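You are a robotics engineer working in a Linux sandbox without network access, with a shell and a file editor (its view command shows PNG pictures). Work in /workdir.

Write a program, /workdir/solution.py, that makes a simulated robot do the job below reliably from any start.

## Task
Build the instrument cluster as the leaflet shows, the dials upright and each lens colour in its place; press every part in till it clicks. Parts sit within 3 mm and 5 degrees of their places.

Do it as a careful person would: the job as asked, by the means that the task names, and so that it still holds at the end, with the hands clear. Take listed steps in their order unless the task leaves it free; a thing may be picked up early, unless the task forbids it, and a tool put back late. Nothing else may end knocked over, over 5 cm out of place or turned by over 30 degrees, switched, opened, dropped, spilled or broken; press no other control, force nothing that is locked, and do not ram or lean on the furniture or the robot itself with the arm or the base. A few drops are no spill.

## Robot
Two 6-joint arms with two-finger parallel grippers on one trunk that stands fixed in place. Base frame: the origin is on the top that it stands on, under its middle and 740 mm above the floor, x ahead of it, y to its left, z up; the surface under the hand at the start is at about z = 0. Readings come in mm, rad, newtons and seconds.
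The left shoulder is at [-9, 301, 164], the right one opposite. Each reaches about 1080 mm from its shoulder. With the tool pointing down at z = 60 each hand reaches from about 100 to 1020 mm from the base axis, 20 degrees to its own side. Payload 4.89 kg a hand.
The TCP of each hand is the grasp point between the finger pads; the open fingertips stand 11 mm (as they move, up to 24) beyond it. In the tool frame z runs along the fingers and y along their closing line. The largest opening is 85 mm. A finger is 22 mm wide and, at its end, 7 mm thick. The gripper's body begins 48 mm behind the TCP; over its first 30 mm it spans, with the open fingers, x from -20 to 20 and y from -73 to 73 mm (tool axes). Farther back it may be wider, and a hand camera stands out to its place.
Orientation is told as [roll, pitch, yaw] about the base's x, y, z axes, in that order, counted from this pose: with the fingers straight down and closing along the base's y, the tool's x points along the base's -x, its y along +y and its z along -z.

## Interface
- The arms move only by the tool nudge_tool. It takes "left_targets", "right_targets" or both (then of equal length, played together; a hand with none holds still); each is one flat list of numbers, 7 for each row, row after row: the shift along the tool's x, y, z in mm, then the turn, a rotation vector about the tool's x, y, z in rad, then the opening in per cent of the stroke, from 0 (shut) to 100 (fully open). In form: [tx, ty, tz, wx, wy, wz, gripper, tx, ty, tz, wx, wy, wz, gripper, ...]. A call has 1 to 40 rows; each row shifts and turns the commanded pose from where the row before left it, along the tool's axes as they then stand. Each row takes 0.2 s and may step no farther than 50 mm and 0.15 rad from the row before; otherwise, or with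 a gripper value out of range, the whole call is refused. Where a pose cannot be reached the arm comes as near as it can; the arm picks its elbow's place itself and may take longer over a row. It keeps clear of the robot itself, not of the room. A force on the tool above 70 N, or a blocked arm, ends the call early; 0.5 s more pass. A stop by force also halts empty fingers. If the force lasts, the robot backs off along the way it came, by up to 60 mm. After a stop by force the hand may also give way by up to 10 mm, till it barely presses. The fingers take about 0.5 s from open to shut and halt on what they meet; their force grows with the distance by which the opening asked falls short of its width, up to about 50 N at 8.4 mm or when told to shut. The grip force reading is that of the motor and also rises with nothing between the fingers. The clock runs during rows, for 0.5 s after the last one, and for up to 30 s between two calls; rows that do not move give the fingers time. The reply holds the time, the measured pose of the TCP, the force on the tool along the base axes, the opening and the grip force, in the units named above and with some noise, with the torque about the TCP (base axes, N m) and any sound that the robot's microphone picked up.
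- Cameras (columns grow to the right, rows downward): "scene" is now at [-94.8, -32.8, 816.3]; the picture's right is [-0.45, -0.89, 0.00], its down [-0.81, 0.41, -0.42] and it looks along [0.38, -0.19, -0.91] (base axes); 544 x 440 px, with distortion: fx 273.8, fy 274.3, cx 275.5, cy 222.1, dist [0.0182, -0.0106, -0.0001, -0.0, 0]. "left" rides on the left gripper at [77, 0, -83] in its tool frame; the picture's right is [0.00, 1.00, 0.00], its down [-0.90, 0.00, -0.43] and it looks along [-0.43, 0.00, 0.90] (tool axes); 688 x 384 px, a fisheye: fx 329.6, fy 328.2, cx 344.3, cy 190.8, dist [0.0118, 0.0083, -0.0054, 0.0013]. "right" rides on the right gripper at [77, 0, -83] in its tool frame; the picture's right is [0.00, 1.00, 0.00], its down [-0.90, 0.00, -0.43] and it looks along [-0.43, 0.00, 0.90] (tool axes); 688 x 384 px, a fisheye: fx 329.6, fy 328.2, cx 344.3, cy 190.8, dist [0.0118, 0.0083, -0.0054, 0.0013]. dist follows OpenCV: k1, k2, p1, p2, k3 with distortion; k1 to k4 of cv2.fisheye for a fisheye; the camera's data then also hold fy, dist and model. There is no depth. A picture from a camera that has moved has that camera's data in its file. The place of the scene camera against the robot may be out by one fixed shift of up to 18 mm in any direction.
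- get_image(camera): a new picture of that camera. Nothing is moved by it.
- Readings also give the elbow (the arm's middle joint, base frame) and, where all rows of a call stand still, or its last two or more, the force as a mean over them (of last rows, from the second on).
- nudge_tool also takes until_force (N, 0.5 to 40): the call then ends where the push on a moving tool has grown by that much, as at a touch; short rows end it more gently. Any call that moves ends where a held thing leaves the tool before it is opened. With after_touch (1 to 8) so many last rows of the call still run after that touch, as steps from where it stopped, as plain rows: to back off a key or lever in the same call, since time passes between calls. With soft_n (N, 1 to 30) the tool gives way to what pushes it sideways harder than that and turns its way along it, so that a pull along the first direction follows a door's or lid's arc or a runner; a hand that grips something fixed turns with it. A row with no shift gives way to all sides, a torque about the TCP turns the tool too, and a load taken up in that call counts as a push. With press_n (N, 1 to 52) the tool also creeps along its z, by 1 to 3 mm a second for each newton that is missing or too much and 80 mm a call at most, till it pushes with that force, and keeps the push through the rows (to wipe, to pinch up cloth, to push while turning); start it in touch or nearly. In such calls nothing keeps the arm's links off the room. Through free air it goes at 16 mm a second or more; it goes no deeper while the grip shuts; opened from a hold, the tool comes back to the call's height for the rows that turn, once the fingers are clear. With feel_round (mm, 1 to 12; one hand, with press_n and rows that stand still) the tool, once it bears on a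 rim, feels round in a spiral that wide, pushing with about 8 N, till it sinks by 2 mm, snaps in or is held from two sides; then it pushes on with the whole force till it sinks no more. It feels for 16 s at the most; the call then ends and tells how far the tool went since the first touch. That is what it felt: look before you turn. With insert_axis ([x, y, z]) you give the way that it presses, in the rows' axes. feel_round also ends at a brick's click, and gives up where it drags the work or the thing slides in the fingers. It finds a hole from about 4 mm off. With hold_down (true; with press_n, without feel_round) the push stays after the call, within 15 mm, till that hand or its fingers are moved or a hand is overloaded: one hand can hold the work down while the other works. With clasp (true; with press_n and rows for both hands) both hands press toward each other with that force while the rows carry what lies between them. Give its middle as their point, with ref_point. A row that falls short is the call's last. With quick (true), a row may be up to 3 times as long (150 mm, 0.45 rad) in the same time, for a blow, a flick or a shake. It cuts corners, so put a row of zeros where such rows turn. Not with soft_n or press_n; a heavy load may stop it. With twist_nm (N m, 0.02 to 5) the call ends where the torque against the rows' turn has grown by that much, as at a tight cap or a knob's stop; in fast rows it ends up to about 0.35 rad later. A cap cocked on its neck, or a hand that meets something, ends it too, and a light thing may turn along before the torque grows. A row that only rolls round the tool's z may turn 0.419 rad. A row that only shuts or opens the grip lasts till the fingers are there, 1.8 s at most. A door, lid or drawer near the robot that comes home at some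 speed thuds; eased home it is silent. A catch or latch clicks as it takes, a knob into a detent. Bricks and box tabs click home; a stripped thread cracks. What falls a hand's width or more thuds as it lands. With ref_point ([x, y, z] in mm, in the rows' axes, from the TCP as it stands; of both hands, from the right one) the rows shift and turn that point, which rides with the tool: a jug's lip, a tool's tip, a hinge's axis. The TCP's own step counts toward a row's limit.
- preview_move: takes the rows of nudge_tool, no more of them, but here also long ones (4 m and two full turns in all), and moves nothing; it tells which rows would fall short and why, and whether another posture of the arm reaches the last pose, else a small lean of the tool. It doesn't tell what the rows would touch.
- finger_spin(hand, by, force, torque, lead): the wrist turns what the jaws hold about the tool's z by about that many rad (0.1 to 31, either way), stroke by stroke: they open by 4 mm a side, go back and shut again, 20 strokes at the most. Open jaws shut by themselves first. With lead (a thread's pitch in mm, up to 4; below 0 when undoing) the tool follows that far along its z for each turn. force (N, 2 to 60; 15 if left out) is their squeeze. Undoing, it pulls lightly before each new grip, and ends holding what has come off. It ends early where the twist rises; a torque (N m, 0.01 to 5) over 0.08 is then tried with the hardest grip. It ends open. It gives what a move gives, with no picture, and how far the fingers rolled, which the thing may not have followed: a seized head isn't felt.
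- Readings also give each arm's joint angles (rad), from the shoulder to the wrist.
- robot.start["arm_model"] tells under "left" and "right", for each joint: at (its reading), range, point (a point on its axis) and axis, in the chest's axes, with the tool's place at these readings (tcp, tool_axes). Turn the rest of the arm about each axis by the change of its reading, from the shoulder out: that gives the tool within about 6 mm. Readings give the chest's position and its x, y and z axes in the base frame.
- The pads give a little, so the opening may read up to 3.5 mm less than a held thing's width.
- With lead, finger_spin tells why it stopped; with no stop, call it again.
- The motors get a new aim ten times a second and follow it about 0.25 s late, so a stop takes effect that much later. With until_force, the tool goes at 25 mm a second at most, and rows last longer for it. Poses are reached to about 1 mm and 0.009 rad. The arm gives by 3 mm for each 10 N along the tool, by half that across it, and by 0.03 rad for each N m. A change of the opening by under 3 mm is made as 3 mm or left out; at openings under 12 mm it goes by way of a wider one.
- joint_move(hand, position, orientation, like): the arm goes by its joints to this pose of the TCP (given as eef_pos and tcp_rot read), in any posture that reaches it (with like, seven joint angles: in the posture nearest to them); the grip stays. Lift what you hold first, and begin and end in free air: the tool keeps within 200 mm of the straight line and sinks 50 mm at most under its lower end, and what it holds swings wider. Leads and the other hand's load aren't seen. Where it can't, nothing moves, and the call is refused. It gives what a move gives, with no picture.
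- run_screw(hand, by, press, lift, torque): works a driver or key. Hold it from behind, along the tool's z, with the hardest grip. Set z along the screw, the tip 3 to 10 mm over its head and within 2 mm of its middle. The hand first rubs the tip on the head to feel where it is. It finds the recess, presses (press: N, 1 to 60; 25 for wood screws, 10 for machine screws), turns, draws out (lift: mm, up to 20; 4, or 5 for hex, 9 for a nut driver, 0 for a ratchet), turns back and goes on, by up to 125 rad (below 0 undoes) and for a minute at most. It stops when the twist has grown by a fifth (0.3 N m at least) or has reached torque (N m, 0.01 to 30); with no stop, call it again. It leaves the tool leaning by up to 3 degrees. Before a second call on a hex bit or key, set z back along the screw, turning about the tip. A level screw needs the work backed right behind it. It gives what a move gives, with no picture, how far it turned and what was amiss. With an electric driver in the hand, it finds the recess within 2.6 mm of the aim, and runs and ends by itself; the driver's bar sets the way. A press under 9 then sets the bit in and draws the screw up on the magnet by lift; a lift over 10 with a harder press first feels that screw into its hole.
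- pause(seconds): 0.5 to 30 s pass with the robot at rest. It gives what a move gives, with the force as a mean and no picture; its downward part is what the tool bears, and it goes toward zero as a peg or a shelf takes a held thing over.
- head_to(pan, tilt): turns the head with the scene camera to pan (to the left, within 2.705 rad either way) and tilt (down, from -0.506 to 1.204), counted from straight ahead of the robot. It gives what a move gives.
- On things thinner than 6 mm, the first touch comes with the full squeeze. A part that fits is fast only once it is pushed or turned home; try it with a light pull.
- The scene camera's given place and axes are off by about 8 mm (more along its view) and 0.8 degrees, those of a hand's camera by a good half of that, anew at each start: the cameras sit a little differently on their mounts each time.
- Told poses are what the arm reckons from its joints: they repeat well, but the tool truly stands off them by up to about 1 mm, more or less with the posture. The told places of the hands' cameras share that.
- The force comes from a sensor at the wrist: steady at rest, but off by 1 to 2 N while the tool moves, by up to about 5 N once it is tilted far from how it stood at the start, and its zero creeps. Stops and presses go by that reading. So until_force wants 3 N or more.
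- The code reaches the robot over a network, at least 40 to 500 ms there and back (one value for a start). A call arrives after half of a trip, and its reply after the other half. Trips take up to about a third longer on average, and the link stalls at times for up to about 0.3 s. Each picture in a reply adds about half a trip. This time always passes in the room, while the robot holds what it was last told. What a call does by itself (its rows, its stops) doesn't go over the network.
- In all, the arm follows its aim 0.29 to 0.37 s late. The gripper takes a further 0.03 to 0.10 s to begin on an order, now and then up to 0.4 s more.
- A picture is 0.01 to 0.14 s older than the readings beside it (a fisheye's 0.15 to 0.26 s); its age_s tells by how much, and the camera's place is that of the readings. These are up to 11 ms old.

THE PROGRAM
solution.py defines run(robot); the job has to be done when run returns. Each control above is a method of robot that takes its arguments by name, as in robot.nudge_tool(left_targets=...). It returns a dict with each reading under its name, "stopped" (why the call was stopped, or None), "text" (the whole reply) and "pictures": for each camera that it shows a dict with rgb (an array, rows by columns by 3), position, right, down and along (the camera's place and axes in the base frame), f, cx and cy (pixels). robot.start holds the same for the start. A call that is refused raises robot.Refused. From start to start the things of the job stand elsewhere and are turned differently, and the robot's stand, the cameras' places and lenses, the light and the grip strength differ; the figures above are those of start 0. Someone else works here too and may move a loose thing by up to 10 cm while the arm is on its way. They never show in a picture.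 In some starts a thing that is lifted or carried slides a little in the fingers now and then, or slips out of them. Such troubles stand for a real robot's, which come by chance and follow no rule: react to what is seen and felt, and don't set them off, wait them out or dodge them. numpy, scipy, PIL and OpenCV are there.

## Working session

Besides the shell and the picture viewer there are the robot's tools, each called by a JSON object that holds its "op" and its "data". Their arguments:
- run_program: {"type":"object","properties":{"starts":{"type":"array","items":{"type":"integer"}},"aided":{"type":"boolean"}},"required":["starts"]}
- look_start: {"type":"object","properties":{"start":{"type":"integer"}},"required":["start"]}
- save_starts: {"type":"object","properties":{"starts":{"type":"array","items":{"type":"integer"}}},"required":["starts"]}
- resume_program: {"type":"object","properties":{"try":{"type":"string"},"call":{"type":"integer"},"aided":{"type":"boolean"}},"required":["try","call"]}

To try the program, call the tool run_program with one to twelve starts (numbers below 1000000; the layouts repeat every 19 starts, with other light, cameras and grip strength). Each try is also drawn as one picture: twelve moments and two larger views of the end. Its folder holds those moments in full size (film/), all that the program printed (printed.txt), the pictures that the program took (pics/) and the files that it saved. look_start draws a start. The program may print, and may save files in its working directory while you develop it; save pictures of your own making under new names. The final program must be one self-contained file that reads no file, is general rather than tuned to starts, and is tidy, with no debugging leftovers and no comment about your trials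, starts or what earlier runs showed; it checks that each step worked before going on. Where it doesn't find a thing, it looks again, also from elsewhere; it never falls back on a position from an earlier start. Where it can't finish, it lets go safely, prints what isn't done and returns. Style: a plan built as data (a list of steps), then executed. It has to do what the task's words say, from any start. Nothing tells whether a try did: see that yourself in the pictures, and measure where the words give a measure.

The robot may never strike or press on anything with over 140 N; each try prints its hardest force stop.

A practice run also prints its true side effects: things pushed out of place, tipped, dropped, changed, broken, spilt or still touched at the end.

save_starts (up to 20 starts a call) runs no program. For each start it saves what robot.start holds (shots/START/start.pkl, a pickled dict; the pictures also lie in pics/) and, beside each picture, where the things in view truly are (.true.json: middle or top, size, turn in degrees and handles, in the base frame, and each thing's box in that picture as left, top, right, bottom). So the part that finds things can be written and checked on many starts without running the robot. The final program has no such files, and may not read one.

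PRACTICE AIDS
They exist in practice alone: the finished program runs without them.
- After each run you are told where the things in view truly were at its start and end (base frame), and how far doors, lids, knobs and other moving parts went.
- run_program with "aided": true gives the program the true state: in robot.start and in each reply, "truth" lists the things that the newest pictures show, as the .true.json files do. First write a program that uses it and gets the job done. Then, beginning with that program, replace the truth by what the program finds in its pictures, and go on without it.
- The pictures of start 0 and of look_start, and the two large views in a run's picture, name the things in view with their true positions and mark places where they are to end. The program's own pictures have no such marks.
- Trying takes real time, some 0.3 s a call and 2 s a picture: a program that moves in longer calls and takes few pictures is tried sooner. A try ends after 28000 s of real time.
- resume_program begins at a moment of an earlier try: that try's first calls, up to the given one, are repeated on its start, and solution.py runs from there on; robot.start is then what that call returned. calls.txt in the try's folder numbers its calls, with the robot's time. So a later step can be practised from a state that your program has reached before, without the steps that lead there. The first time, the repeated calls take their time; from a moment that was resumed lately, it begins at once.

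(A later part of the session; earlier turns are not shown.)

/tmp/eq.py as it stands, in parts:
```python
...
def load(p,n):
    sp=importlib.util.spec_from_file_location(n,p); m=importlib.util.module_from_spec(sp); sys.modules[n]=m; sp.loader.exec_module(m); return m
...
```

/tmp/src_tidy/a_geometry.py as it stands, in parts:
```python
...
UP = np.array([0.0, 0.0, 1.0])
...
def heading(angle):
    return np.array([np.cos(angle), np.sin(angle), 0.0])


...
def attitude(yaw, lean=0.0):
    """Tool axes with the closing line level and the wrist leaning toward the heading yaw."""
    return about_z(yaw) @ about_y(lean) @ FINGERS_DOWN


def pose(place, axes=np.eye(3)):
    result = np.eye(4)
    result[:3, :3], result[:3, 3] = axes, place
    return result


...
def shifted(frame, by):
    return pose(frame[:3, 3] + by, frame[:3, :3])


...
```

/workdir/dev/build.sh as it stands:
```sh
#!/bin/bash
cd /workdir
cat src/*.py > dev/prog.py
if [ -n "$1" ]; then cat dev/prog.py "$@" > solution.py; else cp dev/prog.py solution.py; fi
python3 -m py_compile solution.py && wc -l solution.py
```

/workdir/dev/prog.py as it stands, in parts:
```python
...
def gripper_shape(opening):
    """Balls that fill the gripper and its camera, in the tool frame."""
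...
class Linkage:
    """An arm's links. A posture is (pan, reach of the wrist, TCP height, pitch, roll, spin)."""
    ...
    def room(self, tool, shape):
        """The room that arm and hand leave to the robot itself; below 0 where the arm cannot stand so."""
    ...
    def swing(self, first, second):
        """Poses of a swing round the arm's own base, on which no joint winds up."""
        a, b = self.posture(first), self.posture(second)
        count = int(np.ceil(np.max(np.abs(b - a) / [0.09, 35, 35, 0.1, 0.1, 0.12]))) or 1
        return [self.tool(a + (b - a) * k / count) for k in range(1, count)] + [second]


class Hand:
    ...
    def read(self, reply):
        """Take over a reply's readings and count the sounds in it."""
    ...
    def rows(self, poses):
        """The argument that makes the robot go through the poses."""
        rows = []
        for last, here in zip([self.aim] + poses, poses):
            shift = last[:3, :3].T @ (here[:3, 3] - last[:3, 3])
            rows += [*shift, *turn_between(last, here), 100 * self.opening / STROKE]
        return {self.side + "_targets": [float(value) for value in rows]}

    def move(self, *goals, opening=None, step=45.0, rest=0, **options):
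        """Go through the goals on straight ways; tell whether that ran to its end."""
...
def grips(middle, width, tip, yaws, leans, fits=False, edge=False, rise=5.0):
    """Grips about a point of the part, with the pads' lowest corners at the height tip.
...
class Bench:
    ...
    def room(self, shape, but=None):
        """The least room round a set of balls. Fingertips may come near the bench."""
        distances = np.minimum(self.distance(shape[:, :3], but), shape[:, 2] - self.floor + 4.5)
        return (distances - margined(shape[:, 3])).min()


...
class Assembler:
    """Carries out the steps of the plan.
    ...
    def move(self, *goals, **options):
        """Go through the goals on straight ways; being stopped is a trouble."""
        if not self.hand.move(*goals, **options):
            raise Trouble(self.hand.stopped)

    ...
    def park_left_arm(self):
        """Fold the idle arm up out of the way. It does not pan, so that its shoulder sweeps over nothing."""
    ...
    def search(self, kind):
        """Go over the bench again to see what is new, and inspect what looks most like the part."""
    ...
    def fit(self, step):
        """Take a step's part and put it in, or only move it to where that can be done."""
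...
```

```bash
cd /workdir; sed -n 215,360p src/d_parts.py; cat src/f_bench.py
```

```text
        profile=[(0, 5.5, 0), (6.6, 5.5, 0.2), (6.6, 0, 1), (8.2, 0, 0.2), (8.2, 5.5, 0.1), (11, 5.5, 0.2),
                 (11, 13, 0.2), (0, 16, 0)],
        waists=[((0, 0, 9.5), 22)],
        grips=[*grips((0, 0), 22, 6.5, ANY_YAW, LEANS[:5], fits=True, rise=1.7),
               *grips((0, 0), 22, 2.5, ANY_YAW, LEANS[3:]),
               *grips((0, 0), 22, 8, ANY_YAW, FINE_LEANS, edge=True, rise=3.0)])


def dial_kind(name, radius, needle):
    """A dial has a key at twelve o'clock; its needle rests at a fixed angle from there."""
    beside_key = (ENDWISE[:, None] + np.radians(np.arange(-50, 51, 12.5))).ravel()
    return Kind(
        name, 26, (radius + 1) * circle(20),
        solid=lambda u, v, w: prisms(w, (np.hypot(u, v) - radius, 26), (box(u, v, 0, radius + 4, 4), 22)),
        patches=[("white", ring(0, radius - 6)), ("white", ring(radius - 5, radius - 2)),
                 ("not white", ring(radius + 1.5, radius + 4))],
        rims=[round_rim((0, 0), [(radius + 0.4, 25.3)], "paler", 48)],
        level=26, top=((0, 0, 0), 26, 2 * radius - 18), needle=needle,
        profile=[(0, 0, 0), (radius, 0, 1), (radius, 26, 1), (0, 26, 0)],
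        waists=[((0, 0, 13), 2 * radius)],
        grips=[*grips((0, 0), 2 * radius, 14, beside_key, LEANS[:3], fits=True),
               *grips((0, 0), 2 * radius, 8, beside_key, LEANS),
               *grips((0, 0), 2 * radius, 17, beside_key, LEANS)])


def bezel_kind(name, radius):
    """A bezel is a chrome ring on a narrower collar."""
    return Kind(
        name, 14, radius * circle(20),
        solid=lambda u, v, w: prisms(w, (np.hypot(u, v) - radius, 14)),
        patches=[("grey", ring(radius - 4.5, radius - 1)), ("not grey", ring(radius + 2, radius + 5)),
                 ("not white", ring(0, radius - 15))],
        rims=[round_rim((0, 0), [(radius + 0.1, 11.5)], "cooler", 48)],
        level=13, top=((0, 0, 0), 14, 2 * radius - 12),
        profile=[(radius - 6.6, 0.8, 1), (radius - 3.5, 0.4, 0.4), (radius - 3.5, 6, 0.2), (radius + 0.2, 6, 1),
                 (radius + 0.2, 11.5, 1), (radius - 3.2, 14, 0), (radius - 6.4, 11.7, 1)],
        waists=[((0, 0, 9), 2 * radius)],
        grips=[*grips((0, 0), 2 * radius, 6, ANY_YAW, LEANS[:3], fits=True, rise=1.0),
               *grips((0, 0), 2 * radius, 2.5, ANY_YAW, LEANS[3:], rise=3.0)])


def bulb_kind():
    """A bulb lies on its side, so it is taken with the hand leaning far over its glass."""
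    def plan(u, v):
        return np.minimum(box(u, v, -5, 12, 6), box(u, v, -12, 0, 4.4))

    def flanks(first, last, radius):
        section, line = [(radius * a, 6 + radius * b) for a, b in circle(24)], [(first, 0), (last, 0)]
        return [straight_rim(ends, section, "cooler", 1.5) for ends in (line, line[::-1])]

    low = functools.partial(grips, rise=2.0)
    return Kind(
        "bulb", 12, rectangle(12, 6),
        solid=lambda u, v, w: np.hypot(np.maximum(np.abs(u) - 12, 0), np.maximum(np.hypot(v, w - 6) - 6, 0)),
        patches=[("white", lambda u, v: box(u, v, 0, 10, 4.5) <= 0),
                 ("grey", lambda u, v: box(u, v, -10.5, 0, 3) <= 0),
                 ("not grey", lambda u, v: band(plan(u, v), 2.5, 5))],
        rims=[*flanks(-3, 12, 6), *flanks(-12, -5, 3.9),
              straight_rim([(-1, -3), (-1, 3)], [(0, 11.8)], "cooler", 1.0),
              straight_rim([(-12, 2.5), (-12, -2.5)], [(0, 3), (0, 9)], "cooler", 1.0)],
        level=6, cell=1.2, turns=16, top=((6, 0, 6), 6, 0), lightness=0.12,
        upright=pose([6, 0, 12], about_y(-np.pi / 2)),
        profile=[(0, 0, 0), (3.3, 0, 0), (4, 1, 0), (4, 8, 0), (6, 8, 0.3), (6, 12, 1), (6, 20, 0), (5.4, 22, 0),
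                 (3.8, 23.2, 0), (0, 24, 0)],
        waists=[((7, 0, 6), 12), ((1, 0, 6), 12), ((-9, 0, 6), 9)],
        grips=[*low((4.2, 0), 12, 1.2, [0], [1.05], fits=True),
               *low((0, 0), 24, 1.5, CROSSWISE, LEANS[:7]),
               *low((0, 0), 24, 1.5, CROSSWISE, LEANS[7:], rise=0.7),
               *low((0, 0), 24, 1.5, CROSSWISE, FINE_LEANS, edge=True),
               *low((5, 0), 12, 1.5, ENDWISE, LEANS),
               *low((8, 0), 12, 1.5, ENDWISE, FINE_LEANS, edge=True),
               *low((2, 0), 12, 1.5, ENDWISE, FINE_LEANS, edge=True),
               *low((-9, 0), 10.5, 1.5, ENDWISE, FINE_LEANS, edge=True)])


def cover_kind():
    """The cover is taken by the web between its windows, or between a window and the wall."""
    def face(u, v):
        return (case(u, v) < -4) & (to_windows(u, v) > 3) & (to_sockets(u, v) > 11) & (u > -42)

    return Kind(
        "cover", 40, np.array(CASE[:-1], float),
        solid=lambda u, v, w: prisms(w, (np.maximum(case(u, v), -to_windows(u, v)), 25.5), (box(u, v, 46, 55, 60), 40)),
        patches=[("dark", face), ("not dark", lambda u, v: to_windows(u, v) < -5),
                 ("not dark", lambda u, v: band(case(u, v), 12, 18)),
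                 ("dark", lambda u, v: band(to_windows(u, v), 2, 7))],
        rims=[round_rim(LEFT_WELL, [(25.7, 24.5)], "cooler", hole=True),
              round_rim(RIGHT_WELL, [(20.7, 24.5)], "cooler", hole=True),
              straight_rim(CASE[1:], [(0, 0), (0, 24.5)], "cooler")],
        level=25, cell=4.0, turns=72, strictness=0.5, top=((*WEB, 0), 25, 0),
        grips=[*grips(WEB, 35.5, 20.5, ENDWISE, [0], fits=True),
               *grips(WEB, 35.5, 14, ENDWISE, LEANS),
               *grips((-29.8, 35), 44.4, 14, CROSSWISE, LEANS),
               *grips((-27, -42), 50.1, 14, CROSSWISE, LEANS),
               *grips((18, 69.5), 22, 14, ENDWISE - TAPER, LEANS),
               *grips((17.6, -70.2), 20.7, 14, ENDWISE + TAPER, LEANS)])


def housing_kind():
    """The white housing with its sockets and wells, bolted to the bench on a blue plate."""
    def solid(u, v, w):
        outline, bolts = case(u, v), np.hypot(np.abs(u) - 34.3, np.abs(v) - 94.5) - 4
        wall, lip = np.maximum(outline, -7 - outline), np.abs(outline + 5) - 2
        return prisms(w, (box(u, v, -42, 42, 102), 10), (bolts, 14), (outline, 16), (wall, 22), (lip, 26),
                      (to_sockets(u, v) - 8, 27), (np.abs(to_windows(u, v) - 3.8) - 1.5, 23.5))

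    plate_end = np.array([(42, 86), (42, 102), (-42, 102), (-42, 86)])
    return Kind(
        "housing", 27,
        np.array([(54, -58), (54, 58), (42, 69), (42, 102), (-42, 102), (-42, 82), (-52, 74),
                  (-52, -74), (-42, -82), (-42, -102), (42, -102), (42, -69)], float),
        solid=solid,
        patches=[("white", lambda u, v: (case(u, v) < -4) & (to_sockets(u, v) > 12)),
                 ("not white", lambda u, v: to_sockets(u, v) < 7),
                 ("not white", lambda u, v: band(case(u, v), 6, 12)),
                 ("steel blue", lambda u, v: (np.abs(u) < 26) & band(np.abs(v), 90, 99))],
        rims=[*(straight_rim(side, [(0.5, 9.2), (0.5, 21.7), (-4, 26)], "cooler") for side in (CASE[:2], CASE[4:6])),
              *(round_rim(middle, [(7.85, 15.6), (7.85, 26.7)], "darker", 16) for middle in SOCKETS),
              *(straight_rim(side * plate_end, [(-0.3, 0), (-0.3, 9.2)], "cooler") for side in (1, -1))],
        level=22, cell=3.0, turns=72,
        blocks=[(np.array(CASE[:-1], float), 24), (rectangle(42, 102), 10)])


def rack_kind():
    """The wooden strip before the housing, which is only in the way."""
    return Kind(
        "rack", 16, rectangle(11, 100),
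        solid=lambda u, v, w: prisms(w, (box(u, v, -11, 11, 100), 16)),
        patches=[("wood", lambda u, v: box(u, v, -10, 10, 95) <= 0),
                 ("not wood", lambda u, v: band(box(u, v, -11, 11, 95), 2, 8))],
        rims=[*(straight_rim(side * np.array([(11, -88), (11, 88)]), [(0, 15)], "lighter") for side in (1, -1)),
              round_rim((0, 0), [(4.8, 15)], "lighter", 16, hole=True)],
        level=15, cell=2.0, turns=72)


HOUSING, RACK, COVER, BULB = housing_kind(), rack_kind(), cover_kind(), bulb_kind()
SPEEDOMETER = dial_kind("speedometer", 27.5, needle=np.radians(125))
FUEL_GAUGE = dial_kind("fuel gauge", 22.5, needle=np.radians(65.5))
LARGE_BEZEL, SMALL_BEZEL = bezel_kind("large bezel", 29), bezel_kind("small bezel", 24)
ORANGE_LENS, GREEN_LENS = lens_kind("orange", "warmer"), lens_kind("green", "greener")
BLUE_LENS, RED_LENS = lens_kind("blue", "cooler"), lens_kind("red", "redder")
LOOSE_KINDS = [COVER, SPEEDOMETER, FUEL_GAUGE, LARGE_BEZEL, SMALL_BEZEL,
               ORANGE_LENS, GREEN_LENS, BLUE_LENS, RED_LENS, BULB]
KINDS = {kind.name: kind for kind in LOOSE_KINDS}


# ---------------------------------------------------------------------------------------------
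# What is on the bench, and how much room it leaves
# ---------------------------------------------------------------------------------------------

MAP = Grid((-120, -860), (780, 300), 5.0)
LEAFLET_SLOPE = 1.6
AHEAD = np.array([40.0, 0.0, 0.0])
SURE = 0.6


def margined(radii):
    """Radii of balls, the larger ones with a margin."""
    return radii + 0.6 * np.clip(radii - 5, 0, 12)


class Bench:
    """Fixed things (housing, rack, parts put in), loose parts, and the rest as nameless clutter.

    Hints are doubtful sightings: worth a closer look if no sure one is left, but no obstacles."""

    def __init__(self):
        self.floor, self.fixed, self.loose, self.hints = 0.0, [], [], []
        self.heights = self.clutter = None

    def notice(self, views, middle=None, half=300.0, kinds=LOOSE_KINDS):
        """Bring the loose parts up to date round a place, or else under each picture's camera; give those seen."""
        views = [view.without(self.fixed[:1]) for view in views]
        middles = [view.place + AHEAD if middle is None else middle for view in views]
        seen = [(part.score - apart(part.place, view.place) / 1500, part) for view, place in zip(views, middles)
                for kind in kinds for part in recognise(view, kind, place, half, self.floor)]
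        fresh = [part for _, part in seen if part.score > SURE]
        old = [(part.score - 0.1, part) for part in self.loose + self.hints
               if not any(new.kind is part.kind and new.overlaps(part) for new in fresh)]
        kept = []
        for _, part in sorted(seen + old, key=lambda pair: -pair[0] - (pair[1].score > SURE)):
            taken = any(part.overlaps(other) for other in self.fixed + kept)
            if not taken and not any(is_gone(view, part) for view in views):
                kept.append(part)
        self.loose = [part for part in kept if part.score > SURE]
        self.hints = [part for part in kept if part.score <= SURE]
        if self.clutter is not None:
            self.heap_up(self.heights * ~self.shadow([0, 0, 1e6]))
        return [part for _, part in seen if part in self.loose]

    def best(self, kind):
        """The most surely seen part of a kind, if there is any."""
        parts = [part for part in self.loose + self.hints if part.kind is kind]
        return max(parts, key=lambda part: part.score, default=None)

    def forget(self, part):
        self.loose = [other for other in self.loose if other is not part]
        self.hints = [other for other in self.hints if other is not part]

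    def shadow(self, eye):
        """Mask of the map's cells that known things hide from an eye."""
        mask = np.zeros(MAP.points().shape[:2], np.uint8)
        for part in self.fixed + self.loose:
            rays = carry(part.frame, part.kind.shape[:, :3]) - eye
            cells = MAP.index(eye + rays * (self.floor - eye[2]) / rays[:, 2:])
            cv2.fillConvexPoly(mask, cv2.convexHull(np.int32(cells[:, ::-1])), 1)
        return ndimage.binary_dilation(mask, iterations=2)

    def map_clutter(self, views):
        """Whatever is neither bench nor known is taken for a heap; wide paper at the back for a leaflet."""
        bare = strange = paper = np.zeros(MAP.points().shape[:2], bool)
        for view in views:
            channels, clear = view.flatten(MAP, self.floor)
            unknown = clear & ~self.shadow(view.place)
            bare = bare | clear & (shade("bench", channels) > 0.5)
            strange, paper = strange | unknown, paper | unknown & (shade("grey", channels) > 0.5)
        strange = ndimage.binary_opening(strange & ~bare, np.ones((2, 2)))
        heaps = np.minimum(strange * 10 + 1.6 * ndimage.distance_transform_edt(strange, MAP.cell), 60)
        behind = MAP.points()[..., 0] > self.fixed[0].place[0] + 100
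        leaflets = np.maximum.accumulate(ndimage.binary_opening(paper & strange & behind, np.ones((2, 12))), 0)
        self.heap_up(np.clip(LEAFLET_SLOPE * MAP.cell * np.cumsum(leaflets, 0), heaps, 290))

    def heap_up(self, heights):
        """Take these as the clutter's heights, and map the distance from it."""
        if not np.array_equal(heights, self.heights):
            solid = heights[..., None] > np.arange(0, 400, MAP.cell)
            self.heights, self.clutter = heights, ndimage.distance_transform_edt(~solid, MAP.cell) - MAP.cell / 2

    def distance(self, points, but=None):
        """How far each point is from the nearest thing but one, exact up to some 60 mm."""
        cells = (points - [*MAP.low, self.floor]) / MAP.cell
        result = ndimage.map_coordinates(self.clutter, cells.T, order=1, mode="nearest")
        for part in self.fixed + self.loose:
            near = np.linalg.norm(points - part.place, axis=1) < part.kind.radius + 70
            if near.any() and part is not but:
                result[near] = np.minimum(result[near], part.distance(points[near]))
        return result

    def room(self, shape, but=None):
        """The least room round a set of balls. Fingertips may come near the bench."""
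        distances = np.minimum(self.distance(shape[:, :3], but), shape[:, 2] - self.floor + 4.5)
        return (distances - margined(shape[:, 3])).min()
```

```bash
cd /workdir; python3 - <<'E'
import pickle,numpy as np,cv2
ims=[]
for run,ns in (('056_start127',(78,91,311,392)),('056_start130',(229,251,271,318))):
    R=pickle.load(open('runs/%s/rec.pkl'%run,'rb'))
    for n in ns:
        r=max((r for r in R if r['n']<=n),key=lambda r:r['n'])
        im=np.ascontiguousarray(r['pic']['rgb'][::-1,::-1,::-1]); cv2.putText(im,'%s n%d'%(run,r['n']),(3,378),0,0.5,(0,255,255),1); ims.append(im)
cv2.imwrite('pics/a.png',np.vstack([np.hstack([ims[i],ims[i+4]]) for i in range(4)]))
E
```

```text
(no output)
```

View /workdir/pics/a.png

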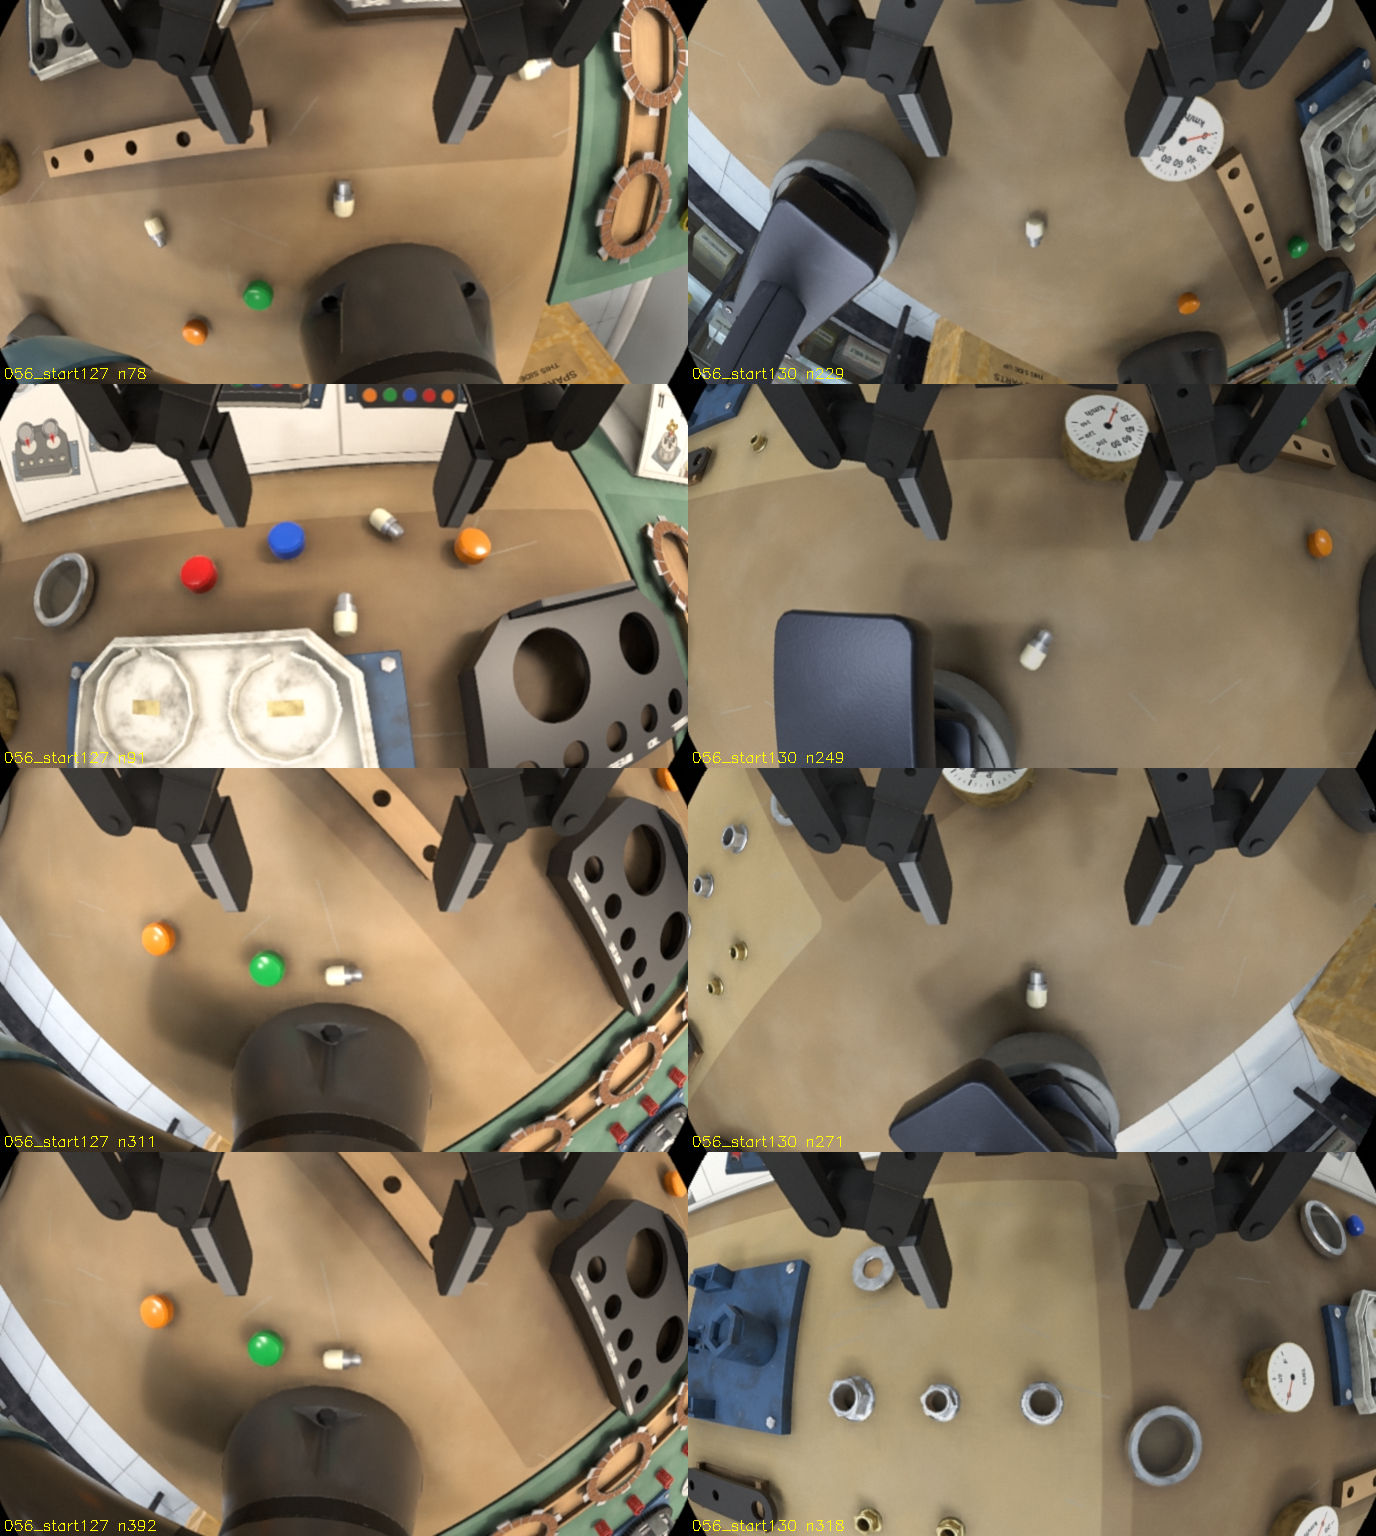

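```bash
cd /workdir; grep -n -A8 "^ 311 \|^ 392 \|^ 601 " runs/056_start127/log.txt | cut -c1-260 | head -40; grep -A12 "^ 251 " runs/056_start130/log.txt | cut -c1-200; sed -n 312,316p runs/056_start127/calls.txt | cut -c1-600
```

```text
78: 311   552   take at [ 135 -355    1] az46 lean0.80 w24 fit0 edge0 room5.0 free7 score 0.69
79- 315   560   SAY The bulb for socket 1: the fingers came down on something.
80- 316   560     preview: right hand would fall short: row 1 (row 1: the arm would meet the robot's body; short by 21.0 mm and 0.0 rad; another posture of t
81- 319   562     preview: right hand would fall short: row 32 (row 32: the arm would meet the robot's body; short by 38.0 mm and 0.0 rad; no clear posture r
82- 320   562     preview: right hand would fall short: row 32 (row 32: the arm would meet the robot's body; short by 38.0 mm and 0.0 rad; no clear posture r
83- 321   562     preview: right hand would fall short: row 32 (row 32: the arm would meet the robot's body; short by 38.0 mm and 0.0 rad; no clear posture r
84- 322   562     preview: right hand would fall short: row 32 (row 32: the arm would meet the robot's body; short by 35.0 mm and 0.0 rad; no clear posture r
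85- 323   562     preview: right hand would fall short: row 32 (row 32: the arm would meet the robot's body; short by 36.0 mm and 0.0 rad; no clear posture r
86- 324   562     preview: right hand would fall short: row 32 (row 32: the arm would meet the robot's body; short by 36.0 mm and 0.0 rad; no clear posture r
--
98: 392   658   take at [ 135 -356    1] az47 lean0.80 w24 fit0 edge1 room5.0 free7 score 0.73
99- 395   665   SAY The bulb for socket 1: the fingers came down on something.
100- 396   665     preview: right hand would fall short: row 1 (row 1: the arm would meet the robot's body; short by 24.0 mm and 0.0 rad; no clear posture rea
101- 399   667     preview: right hand would fall short: row 32 (row 32: the arm would meet the robot's body; short by 39.0 mm and 0.0 rad; no clear posture r
102- 400   667     preview: right hand would fall short: row 32 (row 32: the arm would meet the robot's body; short by 39.0 mm and 0.0 rad; no clear posture r
103- 401   667     preview: right hand would fall short: row 32 (row 32: the arm would meet the robot's body; short by 39.0 mm and 0.0 rad; no clear posture r
104- 402   667     preview: right hand would fall short: row 32 (row 32: the arm would meet the robot's body; short by 38.0 mm and 0.0 rad; no clear posture r
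105- 403   667     preview: right hand would fall short: row 32 (row 32: the arm would meet the robot's body; short by 39.0 mm and 0.0 rad; no clear posture r
106- 404   667     preview: right hand would fall short: row 32 (row 32: the arm would meet the robot's body; short by 38.0 mm and 0.0 rad; no clear posture r
--
139: 601   958   take at [ 135 -356    1] az49 lean0.80 w24 fit0 edge0 room5.0 free6 score 0.76
140- 610   971   SAY The bulb for socket 1: the fingers came down on something.
141- 611   971     preview: right hand would fall short: row 1 (row 1: the arm would meet the robot's body; short by 27.0 mm and 0.0 rad; no clear posture rea
142- 614   973     preview: right hand would fall short: row 8 (row 8: the arm would meet the robot's body; short by 29.0 mm and 0.0 rad; no clear posture rea
143- 615   973     preview: right hand would fall short: row 8 (row 8: the arm would meet the robot's body; short by 29.0 mm and 0.0 rad; no clear posture rea
144- 616   973     preview: right hand would fall short: row 8 (row 8: the arm would meet the robot's body; short by 29.0 mm and 0.0 rad; no clear posture rea
145- 617   973     preview: right hand would fall short: row 8 (row 8: the arm would meet the robot's body; short by 29.0 mm and 0.0 rad; no clear posture rea
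146- 618   973     preview: right hand would fall short: row 8 (row 8: the arm would meet the robot's body; short by 29.0 mm and 0.0 rad; no clear posture rea
147- 619   973     preview: right hand would fall short: row 8 (row 8: the arm would meet the robot's body; short by 29.0 mm and 0.0 rad; no clear posture rea
 251   443   take at [ 64 -62   1] az-212 lean-0.45 w10 fit0 edge1 room5.0 free40 score 0.84
 254   448   down miss [0.3 0.2 0.8] bulb free40
 257   452   SAY The bulb for socket 1: the fingers closed to 0 mm instead of 10.
 271   470   take at [ 66 -46   1] az-36 lean0.60 w10 fit0 edge1 room5.0 free32 score 0.75
 274   476   down miss [ 1. -0.  0.] bulb free32
 275   477     {} [ 78.9 -56.   29.3] F [ 0. -0.  0.] w 0.0 [] stopped in row 2 (right hand): the force on the tool passed its limit at 70 N (the readings are from after the stop); the commanded pose 
 275   477   SAY The bulb for socket 1: stopped in row 2 (right hand): the force on the tool passed its limit at 70 N (the readings are from after the stop); the commanded pose is now the measured one
 318   552   SAY The bulb for socket 1: it is never where it was seen.
 336   574   SURVEY
 373   609   SAY The bulb for socket 1: the hand cannot get at it.
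 415   689   SAY The bulb for socket 1: it is never where it was seen.
 433   712   SURVEY
 494   803   SAY The bulb for socket 1: it is never where it was seen.
312 554.6 s nudge_tool
313 555.8 s nudge_tool
314 556.9 s nudge_tool
315 559.7 s nudge_tool
316 559.9 s preview_move
```

```bash
cd /workdir; cat > dev/g1.py <<'E'
# grip statistics per grip type over recent runs
import glob,re,sys,collections
S=collections.defaultdict(lambda:[0,0,[]])
for f in sorted(sum((glob.glob('../runs/%s*/log.txt'%r) for r in sys.argv[1:]),[])):
    L=open(f).read().split('\n'); kind=None
    for i,l in enumerate(L):
        m=re.search(r'STEP (\w+ ?\w*?) (socket|the|hole)',l)
        if m: kind=m[1].split()[-1]
        m=re.search(r'take at \[.*?\]( DRAG\S*.*?\])? az\S+ lean(\S+) w(\d+) fit(\d) edge(\d)',l)
        if not m or m[1]: continue
        nxt=next((x for x in L[i+1:] if 'gripped' in x or 'SAY' in x),'')
        key=(kind,int(m[3]),int(m[4]),int(m[5]),abs(float(m[2])))
        S[key][0]+=1
        if 'SAY' in nxt: S[key][1]+=1; S[key][2].append(f[8:11]+'_'+f.split('start')[1][:-8]+':'+re.sub(r'.*: (the fingers )?','',nxt)[:12])
for k in sorted(S):
    if k[0]=='bulb' or S[k][1]: print(k,S[k][0],S[k][1],*S[k][2])
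E
cd dev; python3 g1.py 045 047 051 054 056
```

```text
('bezel', 48, 1, 0, 0.0) 36 2 054_122:closed to 0  056_132:closed to 0 
('bezel', 58, 1, 0, 0.15) 6 1 051_109:closed to 0 
('bulb', 10, 0, 1, 0.0) 5 0
('bulb', 10, 0, 1, 0.07) 1 0
('bulb', 10, 0, 1, 0.15) 3 0
('bulb', 10, 0, 1, 0.23) 1 0
('bulb', 10, 0, 1, 0.3) 1 0
('bulb', 10, 0, 1, 0.38) 1 0
('bulb', 10, 0, 1, 0.45) 4 1 056_130:closed to 0 
('bulb', 10, 0, 1, 0.6) 1 1 056_130:the force on
('bulb', 10, 0, 1, 0.8) 3 0
('bulb', 12, 0, 0, 0.0) 69 1 056_128:closed to 0 
('bulb', 12, 0, 0, 0.15) 2 0
('bulb', 12, 0, 0, 0.3) 9 0
('bulb', 12, 0, 0, 0.45) 5 1 047_104:closed to 0 
('bulb', 12, 0, 0, 0.6) 7 0
('bulb', 12, 0, 0, 0.8) 2 1 056_127:closed to 0 
('bulb', 12, 0, 1, 0.0) 2 0
('bulb', 12, 0, 1, 0.15) 3 0
('bulb', 12, 0, 1, 0.6) 1 0
('bulb', 12, 1, 0, 1.05) 227 1 056_130:closed to 0 
('bulb', 24, 0, 0, 0.0) 54 2 045_92:closed to 0  054_125:closed to 0 
('bulb', 24, 0, 0, 0.15) 8 1 045_87:closed to 0 
('bulb', 24, 0, 0, 0.3) 5 0
('bulb', 24, 0, 0, 0.45) 6 0
('bulb', 24, 0, 0, 0.6) 1 0
('bulb', 24, 0, 0, 0.8) 5 3 051_115:closed to 0  056_127:came down on 056_127:came down on
('bulb', 24, 0, 1, 0.0) 1 0
('bulb', 24, 0, 1, 0.07) 1 0
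('bulb', 24, 0, 1, 0.15) 3 0
('bulb', 24, 0, 1, 0.38) 1 0
('bulb', 24, 0, 1, 0.8) 1 1 056_127:came down on
('lens', 22, 1, 0, 0.0) 171 2 051_112:closed to 0  054_119:closed to 0 
('lens', 22, 1, 0, 0.3) 7 3 045_91:closed to 0  045_92:closed to 0  051_113:closed to 0 
('speedometer', 55, 1, 0, 0.0) 36 1 047_101:closed to 0 
```

```bash
cd /workdir/dev; head -c 1500 base0.py; echo; echo ------; cat t_map.py; echo -----; cat t_close.py | head -40; ls -la map_*.pkl; cat resume.sh
```

```text
import numpy as np, cv2, json, os, pickle
from scipy.spatial.transform import Rotation as Rot
R0=np.diag([-1.,1,-1])
def rpy(r,p,y): return Rot.from_euler('xyz',[r,p,y]).as_matrix()@R0
class H:
    def __init__(s,robot): s.r=robot; s.last=robot.start; s.g={'left':100,'right':100}
    def pose(s,h): return np.array(s.last[h+'_eef_pos']), rpy(*s.last[h+'_tcp_rot'])
    def rows(s,h,p,R,g=None,step=40,astep=0.12):
        p0,Ra=s.pose(h); p=np.array(p,float)
        rv=Rot.from_matrix(Ra.T@R).as_rotvec()
        n=int(max(1,np.ceil(np.linalg.norm(p-p0)/step),np.ceil(np.linalg.norm(rv)/astep)))
        out=[]
        if g is not None: s.g[h]=g
        for i in range(n):
            Rc=Ra@Rot.from_rotvec(rv*i/n).as_matrix()
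            out+=list(Rc.T@(p-p0)/n)+list(rv/n)+[s.g[h]]
        return [float(x) for x in out]
    def go(s,h,p,R,g=None,step=40,astep=0.12,**kw):
        s.last=s.r.nudge_tool(**{h+'_targets':s.rows(h,p,R,g,step,astep)},**kw)
        print(h,'want',np.round(p,1),'got',s.last[h+'_eef_pos'],s.last[h+'_tcp_rot'],'F',s.last[h+'_wrist_force'],'w',s.last[h+'_grip_width'],'t',s.last['clock'],s.last['stopped'],list(s.last.get('pictures',{})))
        return s.last
    def pic(s,c):
        r=s.r.get_image(camera=c); return r

------
import pickle
def run(robot):
    S=Assembler(robot); S.park_left_arm(); L=S.linkage; A=S.hand
    A.move(*L.swing(A.aim,pose([380,-380,160],attitude(0))),rest=2); robot.get_image(camera='scene')
    rng=np.random.default_rng(2); out=[]
    for n in range(700):
        if n%50==0: A.move(A.aim,opening=rng.choice([25,35,60]),rest=4)
        lean=rng.choice([0,0,0,0.15,0.15,0.3,0.45,-0.15,-0.3]); yaw=rng.uniform(-np.pi,np.pi); z=rng.choice([20,35,50,60,70,80,100])
        d=heading(rng.uniform(-0.4,0.8)); r0=300-200*lean*np.cos(yaw-np.arctan2(d[1],d[0]))
        P=[pose(L.shoulder*[1,1,0]+d*r+z*UP,attitude(yaw,lean)) for r in r0-np.arange(31)*4.5]
        way=L.swing(A.aim,shifted(P[0],[0,0,40])); keep=np.unique(np.linspace(0,len(way)-1,9).round().astype(int)); way=[way[k] for k in keep]
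        try: t=robot.preview_move(**A.rows(way+P))['text']
        except robot.Refused as e: t='REFUSED '+str(e)
        out.append((lean,yaw,z,A.opening,way,P,t))
    pickle.dump((L.shoulder,out),open('map.pkl','wb'))
-----
import pickle
def run(robot):
    L=Linkage(robot.start); A=Hand(robot,'right'); B=Hand(robot,'left')
    B.move(shifted(B.pose,[0,0,max(0,330-B.pose[2,3])]),pose([400,330,330],attitude(0)))
    out=[]; tr={}
    def shot(T,tag):
        way=L.swing(A.aim,T)
        if not A.can_go(way): print('no',tag); return
        A.move(*way,rest=2)
        r=robot.get_image(camera='right'); out.append((A.pose,r['pictures']['right'],r.get('truth'),tag))
        t=r['truth']; t=t['things'] if isinstance(t,dict) else t
        for x in t: tr[(x['name'],tuple(x['centre']))]=x
    for x,y in [(420,-480),(420,-20),(240,0),(240,-250),(240,-480)]:
        R=attitude(0,0.25); shot(pose(np.array([x,y,330.])-R@[77,0,-83],R),'survey')
    H=np.array([335,-255.,15])
    for yaw,lean,d in [(0,0.1,230),(1.57,0,190),(0.8,0.6,210),(-1.57,0,190),(-0.8,0.6,210),(0,0.45,170),(0,-0.15,200)]:
        R=attitude(yaw,lean); shot(pose(H-R@np.array([-0.43,0,0.903])*d-R@[77,0,-83],R),'housing')
    done=set()
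    for (n,c),t in list(tr.items()):
        if n in done or not any(k in n for k in('bulb','speedo','fuel','cluster','bezel','lens')) or np.hypot(c[0]-60,c[1]+420)<190: continue
        done.add(n); top=t['foot_top_z'][1]
        shot(pose([c[0],c[1],top+110],attitude(0.7,0)),n)
        shot(pose([c[0],c[1],top+45],attitude(0.7,0)),n)
        shot(pose([c[0],c[1],top+85],attitude(-0.7,0.45)),n)
    pickle.dump(out,open('close.pkl','wb'))
-rw-r--r-- 1 agent agent 2177043 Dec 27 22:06 map_c.pkl
-rw-r--r-- 1 agent agent 2563315 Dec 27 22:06 map_d.pkl
#!/bin/bash
# resume.sh RUN CALL [LASTSTEP] [extra file]
cd /workdir; python3 - "$@" <<'P'
import sys,glob,pickle,base64,zlib
d=sorted(glob.glob('runs/'+sys.argv[1]+'*'))[-1]; S=pickle.load(open(d+'/states.pkl','rb'))[int(sys.argv[2])]; S['n']=int(sys.argv[2]); S['dir']='/workdir/'+d; S['retaken']=int(sys.argv[1][:3])>34
st=pickle.load(open('shots/0/start.pkl','rb')); S['start']={k:st[k] for k in ('arm_model','chest position','chest axes')}
open('/tmp/res.py','w').write("import base64,zlib\nRESUME=pickle.loads(zlib.decompress(base64.b64decode(%r)))\n"%base64.b64encode(zlib.compress(pickle.dumps(S)))+("DEV['last']=%s\n"%sys.argv[3] if len(sys.argv)>3 else ''))
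P
dev/build.sh dev/t_log.py /tmp/res.py $4
```

```bash
cd /workdir; cat > dev/t_near.py <<'E'
import pickle
def run(robot):
    S=Assembler(robot); S.park_left_arm(); L=S.linkage; A=S.hand
    A.move(*L.swing(A.aim,pose([300,-330,160],attitude(0,0.6))),rest=2)
    out=[]
    for opening in (0,20,36):
        A.move(A.aim,opening=opening,rest=4)
        for az in (0.0,0.7,1.4):
            for lean in (0.6,0.8,0.95,1.1,1.25,-0.8,-1.0):
                for off in (-0.9,-0.6,-0.3,0,0.3,0.6,0.9):
                    for tip in (1.5,12)[:1+(opening==0)]:
                        yaw=az+off+(np.pi if lean<0 else 0); d=heading(az)
                        g=grips((0,0),opening,tip,[yaw],[lean],rise=0.01)[0]
                        P=[pose(L.shoulder*[1,1,0]+d*r)@g.hold for r in 150-np.arange(30)*2.5]
                        way=L.swing(A.aim,shifted(P[0],40*(d+UP))); keep=np.unique(np.linspace(0,len(way)-1,10).round().astype(int)); way=[way[k] for k in keep]
                        try: t=robot.preview_move(**A.rows(way+P))['text']
                        except robot.Refused as e: t='REFUSED '+str(e)
                        out.append((opening,az,lean,off,tip,way,P,t))
    pickle.dump((L.shoulder,out),open('near.pkl','wb'))
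E
dev/build.sh dev/t_near.py; grep -n -A4 "^def attitude" src/a_geometry.py
```

```text
2035 solution.py
48:def attitude(yaw, lean=0.0):
49-    """Tool axes with the closing line level and the wrist leaning toward the heading yaw."""
50-    return about_z(yaw) @ about_y(lean) @ FINGERS_DOWN
51-
52-
```

{"op": "run_program", "data": {"starts": [127], "aided": true}}

```text
start 127: the program ran to its end; ended at 122 s after 593 calls; force stops 0; side effects: none; picture: runs/057_start127/film.png
truly, at the start (base frame, mm): warning bulb middle [158.0, -248.0, 6.0], turned 8.0 degrees; warning bulb middle [403.0, -330.0, 6.0], turned 174.0 degrees; warning bulb middle [460.0, -362.0, 6.0], turned 39.0 degrees; warning bulb middle [174.0, -388.0, 6.0], turned 174.0 degrees; warning bulb middle [252.0, -516.0, 6.0], turned 109.0 degrees; speedometer middle [338.0, -58.0, 13.0], turned -179.0 degrees; fuel gauge middle [227.0, -69.0, 13.0], turned 25.0 degrees; cluster cover middle [337.0, -470.0, 20.0], turned -87.0 degrees; large bezel middle [433.0, -127.0, 7.0], turned 111.0 degrees; small bezel middle [470.0, 23.0, 7.0], turned 119.0 degrees; orange lens middle [62.0, -251.0, 8.0], turned 86.0 degrees; green lens middle [103.0, -318.0, 8.0], turned 137.0 degrees; blue lens middle [452.0, -299.0, 8.0], turned 103.0 degrees; red lens middle [434.0, -245.0, 8.0], turned 75.0 degrees; orange lens middle [439.0, -413.0, 8.0], turned -31.0 degrees; clutch spring middle [285.0, -741.0, 12.0], turned -90.0 degrees
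truly, at the end (base frame, mm): warning bulb middle [158.0, -248.0, 6.0], turned 8.0 degrees; warning bulb middle [403.0, -330.0, 6.0], turned 174.0 degrees; warning bulb middle [460.0, -362.0, 6.0], turned 39.0 degrees; warning bulb middle [174.0, -388.0, 6.0], turned 174.0 degrees; warning bulb middle [252.0, -516.0, 6.0], turned 109.0 degrees; speedometer middle [338.0, -58.0, 13.0], turned -179.0 degrees; fuel gauge middle [227.0, -69.0, 13.0], turned 25.0 degrees; cluster cover middle [337.0, -470.0, 20.0], turned -87.0 degrees; large bezel middle [433.0, -127.0, 7.0], turned 111.0 degrees; small bezel middle [470.0, 23.0, 7.0], turned 119.0 degrees; orange lens middle [62.0, -251.0, 8.0], turned 86.0 degrees; green lens middle [103.0, -318.0, 8.0], turned 137.0 degrees; blue lens middle [452.0, -299.0, 8.0], turned 103.0 degrees; red lens middle [434.0, -245.0, 8.0], turned 75.0 degrees; orange lens middle [439.0, -413.0, 8.0], turned -31.0 degrees; leaflet middle [612.0, -236.0, 133.0], turned -89.0 degrees
```

```bash
cd /workdir/dev; cat > n2.py <<'E'
import pickle,re,collections
exec(open('prog.py').read())
sh,out=pickle.load(open('../runs/057_start127/near.pkl','rb'))
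st=pickle.load(open('../shots/0/start.pkl','rb')); L=Linkage(st,'right'); L.shoulder=sh
T=collections.defaultdict(dict); G=[]
for opening,az,lean,off,tip,way,P,t in out:
    m=re.search(r'fall short: rows? (\d+)',t); k=int(m[1])-1-len(way) if m else (30 if 'every row' in t else -99)
    sp=gripper_shape(opening)
    mine=next((i for i,p in enumerate(P) if L.room(p,sp)<=0),30)
    T[opening,tip,az,lean][off]=(150-2.5*(k-1) if k>0 else 0,150-2.5*(mine-1) if mine else 0)
    if 0<k<30: G.append((opening,tip,az,lean,off,P[k-1],P[k]))
for key in T:
    if key[2]==0.7 or key[0]==36: print(key,' '.join('%4.0f/%-4.0f'%v for v in T[key].values()))
pickle.dump((sh,G),open('near_g.pkl','wb'))
E
python3 n2.py
```

```text
(0, 1.5, 0.7, 0.6)    0/0     150/135   115/120   108/110   108/105   110/110   132/132 
(0, 12, 0.7, 0.6)    0/0     150/135   118/120   115/110   115/105   115/105   125/125 
(0, 1.5, 0.7, 0.8)  140/120   110/100   100/95    100/92    102/95    102/98    110/108 
(0, 12, 0.7, 0.8)  140/120   110/102   112/102   110/100   112/100   112/100   115/108 
(0, 1.5, 0.7, 0.95)  110/100    95/90     95/90     98/90     98/90    100/90    105/100 
(0, 12, 0.7, 0.95)  112/100   112/100   110/100   112/98    112/98    110/98    112/100 
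(0, 1.5, 0.7, 1.1)   92/92     88/88     90/88     88/85     92/88     95/88    100/92  
(0, 12, 0.7, 1.1)  110/98    110/98    110/98    110/98    110/98    110/98    110/98  
(0, 1.5, 0.7, 1.25)   85/85     85/85     82/85     82/82     88/85     90/85     95/85  
(0, 12, 0.7, 1.25)  110/98    110/98    108/98    108/98    110/95    110/95    110/98  
(0, 1.5, 0.7, -0.8)    0/0     100/0     100/0     100/92    102/95    102/98    110/108 
(0, 12, 0.7, -0.8)    0/0     110/0     112/0     110/100   112/100   112/100   115/108 
(0, 1.5, 0.7, -1.0)    0/0      92/0      95/0      98/0      98/90     98/90    102/98  
(0, 12, 0.7, -1.0)    0/0     110/0     110/0     112/0     112/98    110/98    112/98  
(20, 1.5, 0.7, 0.6)    0/0     150/135   115/120   108/110   112/105   115/112   132/132 
(20, 1.5, 0.7, 0.8)  140/120   110/102   100/95    100/90    108/95    110/100   118/112 
(20, 1.5, 0.7, 0.95)  112/105    98/95     95/92     98/88    102/92    108/95    112/105 
(20, 1.5, 0.7, 1.1)   98/98     88/92     90/90     90/85     95/90    100/92    108/98  
(20, 1.5, 0.7, 1.25)   92/92     85/90     82/85     82/82     90/85     95/90    100/92  
(20, 1.5, 0.7, -0.8)    0/0     102/0     100/0     100/90    108/95    110/100   115/112 
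(20, 1.5, 0.7, -1.0)    0/0      95/0      92/0      98/0     100/90    105/95    110/102 
(36, 1.5, 0.0, 0.6)    0/0     150/135   118/122   108/110   108/108   112/115   135/135 
(36, 1.5, 0.0, 0.8)  140/120   115/105   108/95    100/90    100/95    105/105   115/118 
(36, 1.5, 0.0, 0.95)  118/110   110/100   102/92     98/88     95/92    100/100   110/108 
(36, 1.5, 0.0, 1.1)  112/100   102/98     98/90     90/82     88/90     90/98    102/100 
(36, 1.5, 0.0, 1.25)  105/100    98/92     90/88     82/80     82/88     88/92     95/100 
(36, 1.5, 0.0, -0.8)    0/0     115/0     108/0     100/90    100/95    105/105   115/118 
(36, 1.5, 0.0, -1.0)    0/0     108/0     100/0      98/0      92/92     98/98    108/105 
(36, 1.5, 0.7, 0.6)    0/0     150/135   118/122   108/110   112/105   120/112   135/135 
(36, 1.5, 0.7, 0.8)  140/120   110/105    98/98    100/90    108/95    112/105   122/115 
(36, 1.5, 0.7, 0.95)  112/110    98/100    92/92     98/88    102/92    110/100   118/110 
(36, 1.5, 0.7, 1.1)  102/100    88/98     88/90     90/82     98/90    102/98    112/100 
(36, 1.5, 0.7, 1.25)   98/100    82/92     80/88     82/80     90/88     98/92    105/98  
(36, 1.5, 0.7, -0.8)    0/0     102/0      98/0     100/90    108/95    112/105   120/115 
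(36, 1.5, 0.7, -1.0)    0/0      95/0      90/0      98/0     100/92    108/98    115/108 
(36, 1.5, 1.4, 0.6)    0/0     150/135   115/122   108/110   108/108   115/115   135/135 
(36, 1.5, 1.4, 0.8)  140/120   110/105   105/95     95/90    102/98    108/105   120/118 
(36, 1.5, 1.4, 0.95)  115/110   105/100   100/92     92/88     98/92      0/0       0/110 
(36, 1.5, 1.4, 1.1)  108/100   100/98     92/90     82/82     92/0       0/0       0/100 
(36, 1.5, 1.4, 1.25)  102/98     95/92     88/88     78/0       0/0       0/0       0/98  
(36, 1.5, 1.4, -0.8)    0/0     108/0     105/0      95/90    102/98    108/105   120/118 
(36, 1.5, 1.4, -1.0)    0/0       0/0      98/0      92/0      95/0       0/0       0/108 
```

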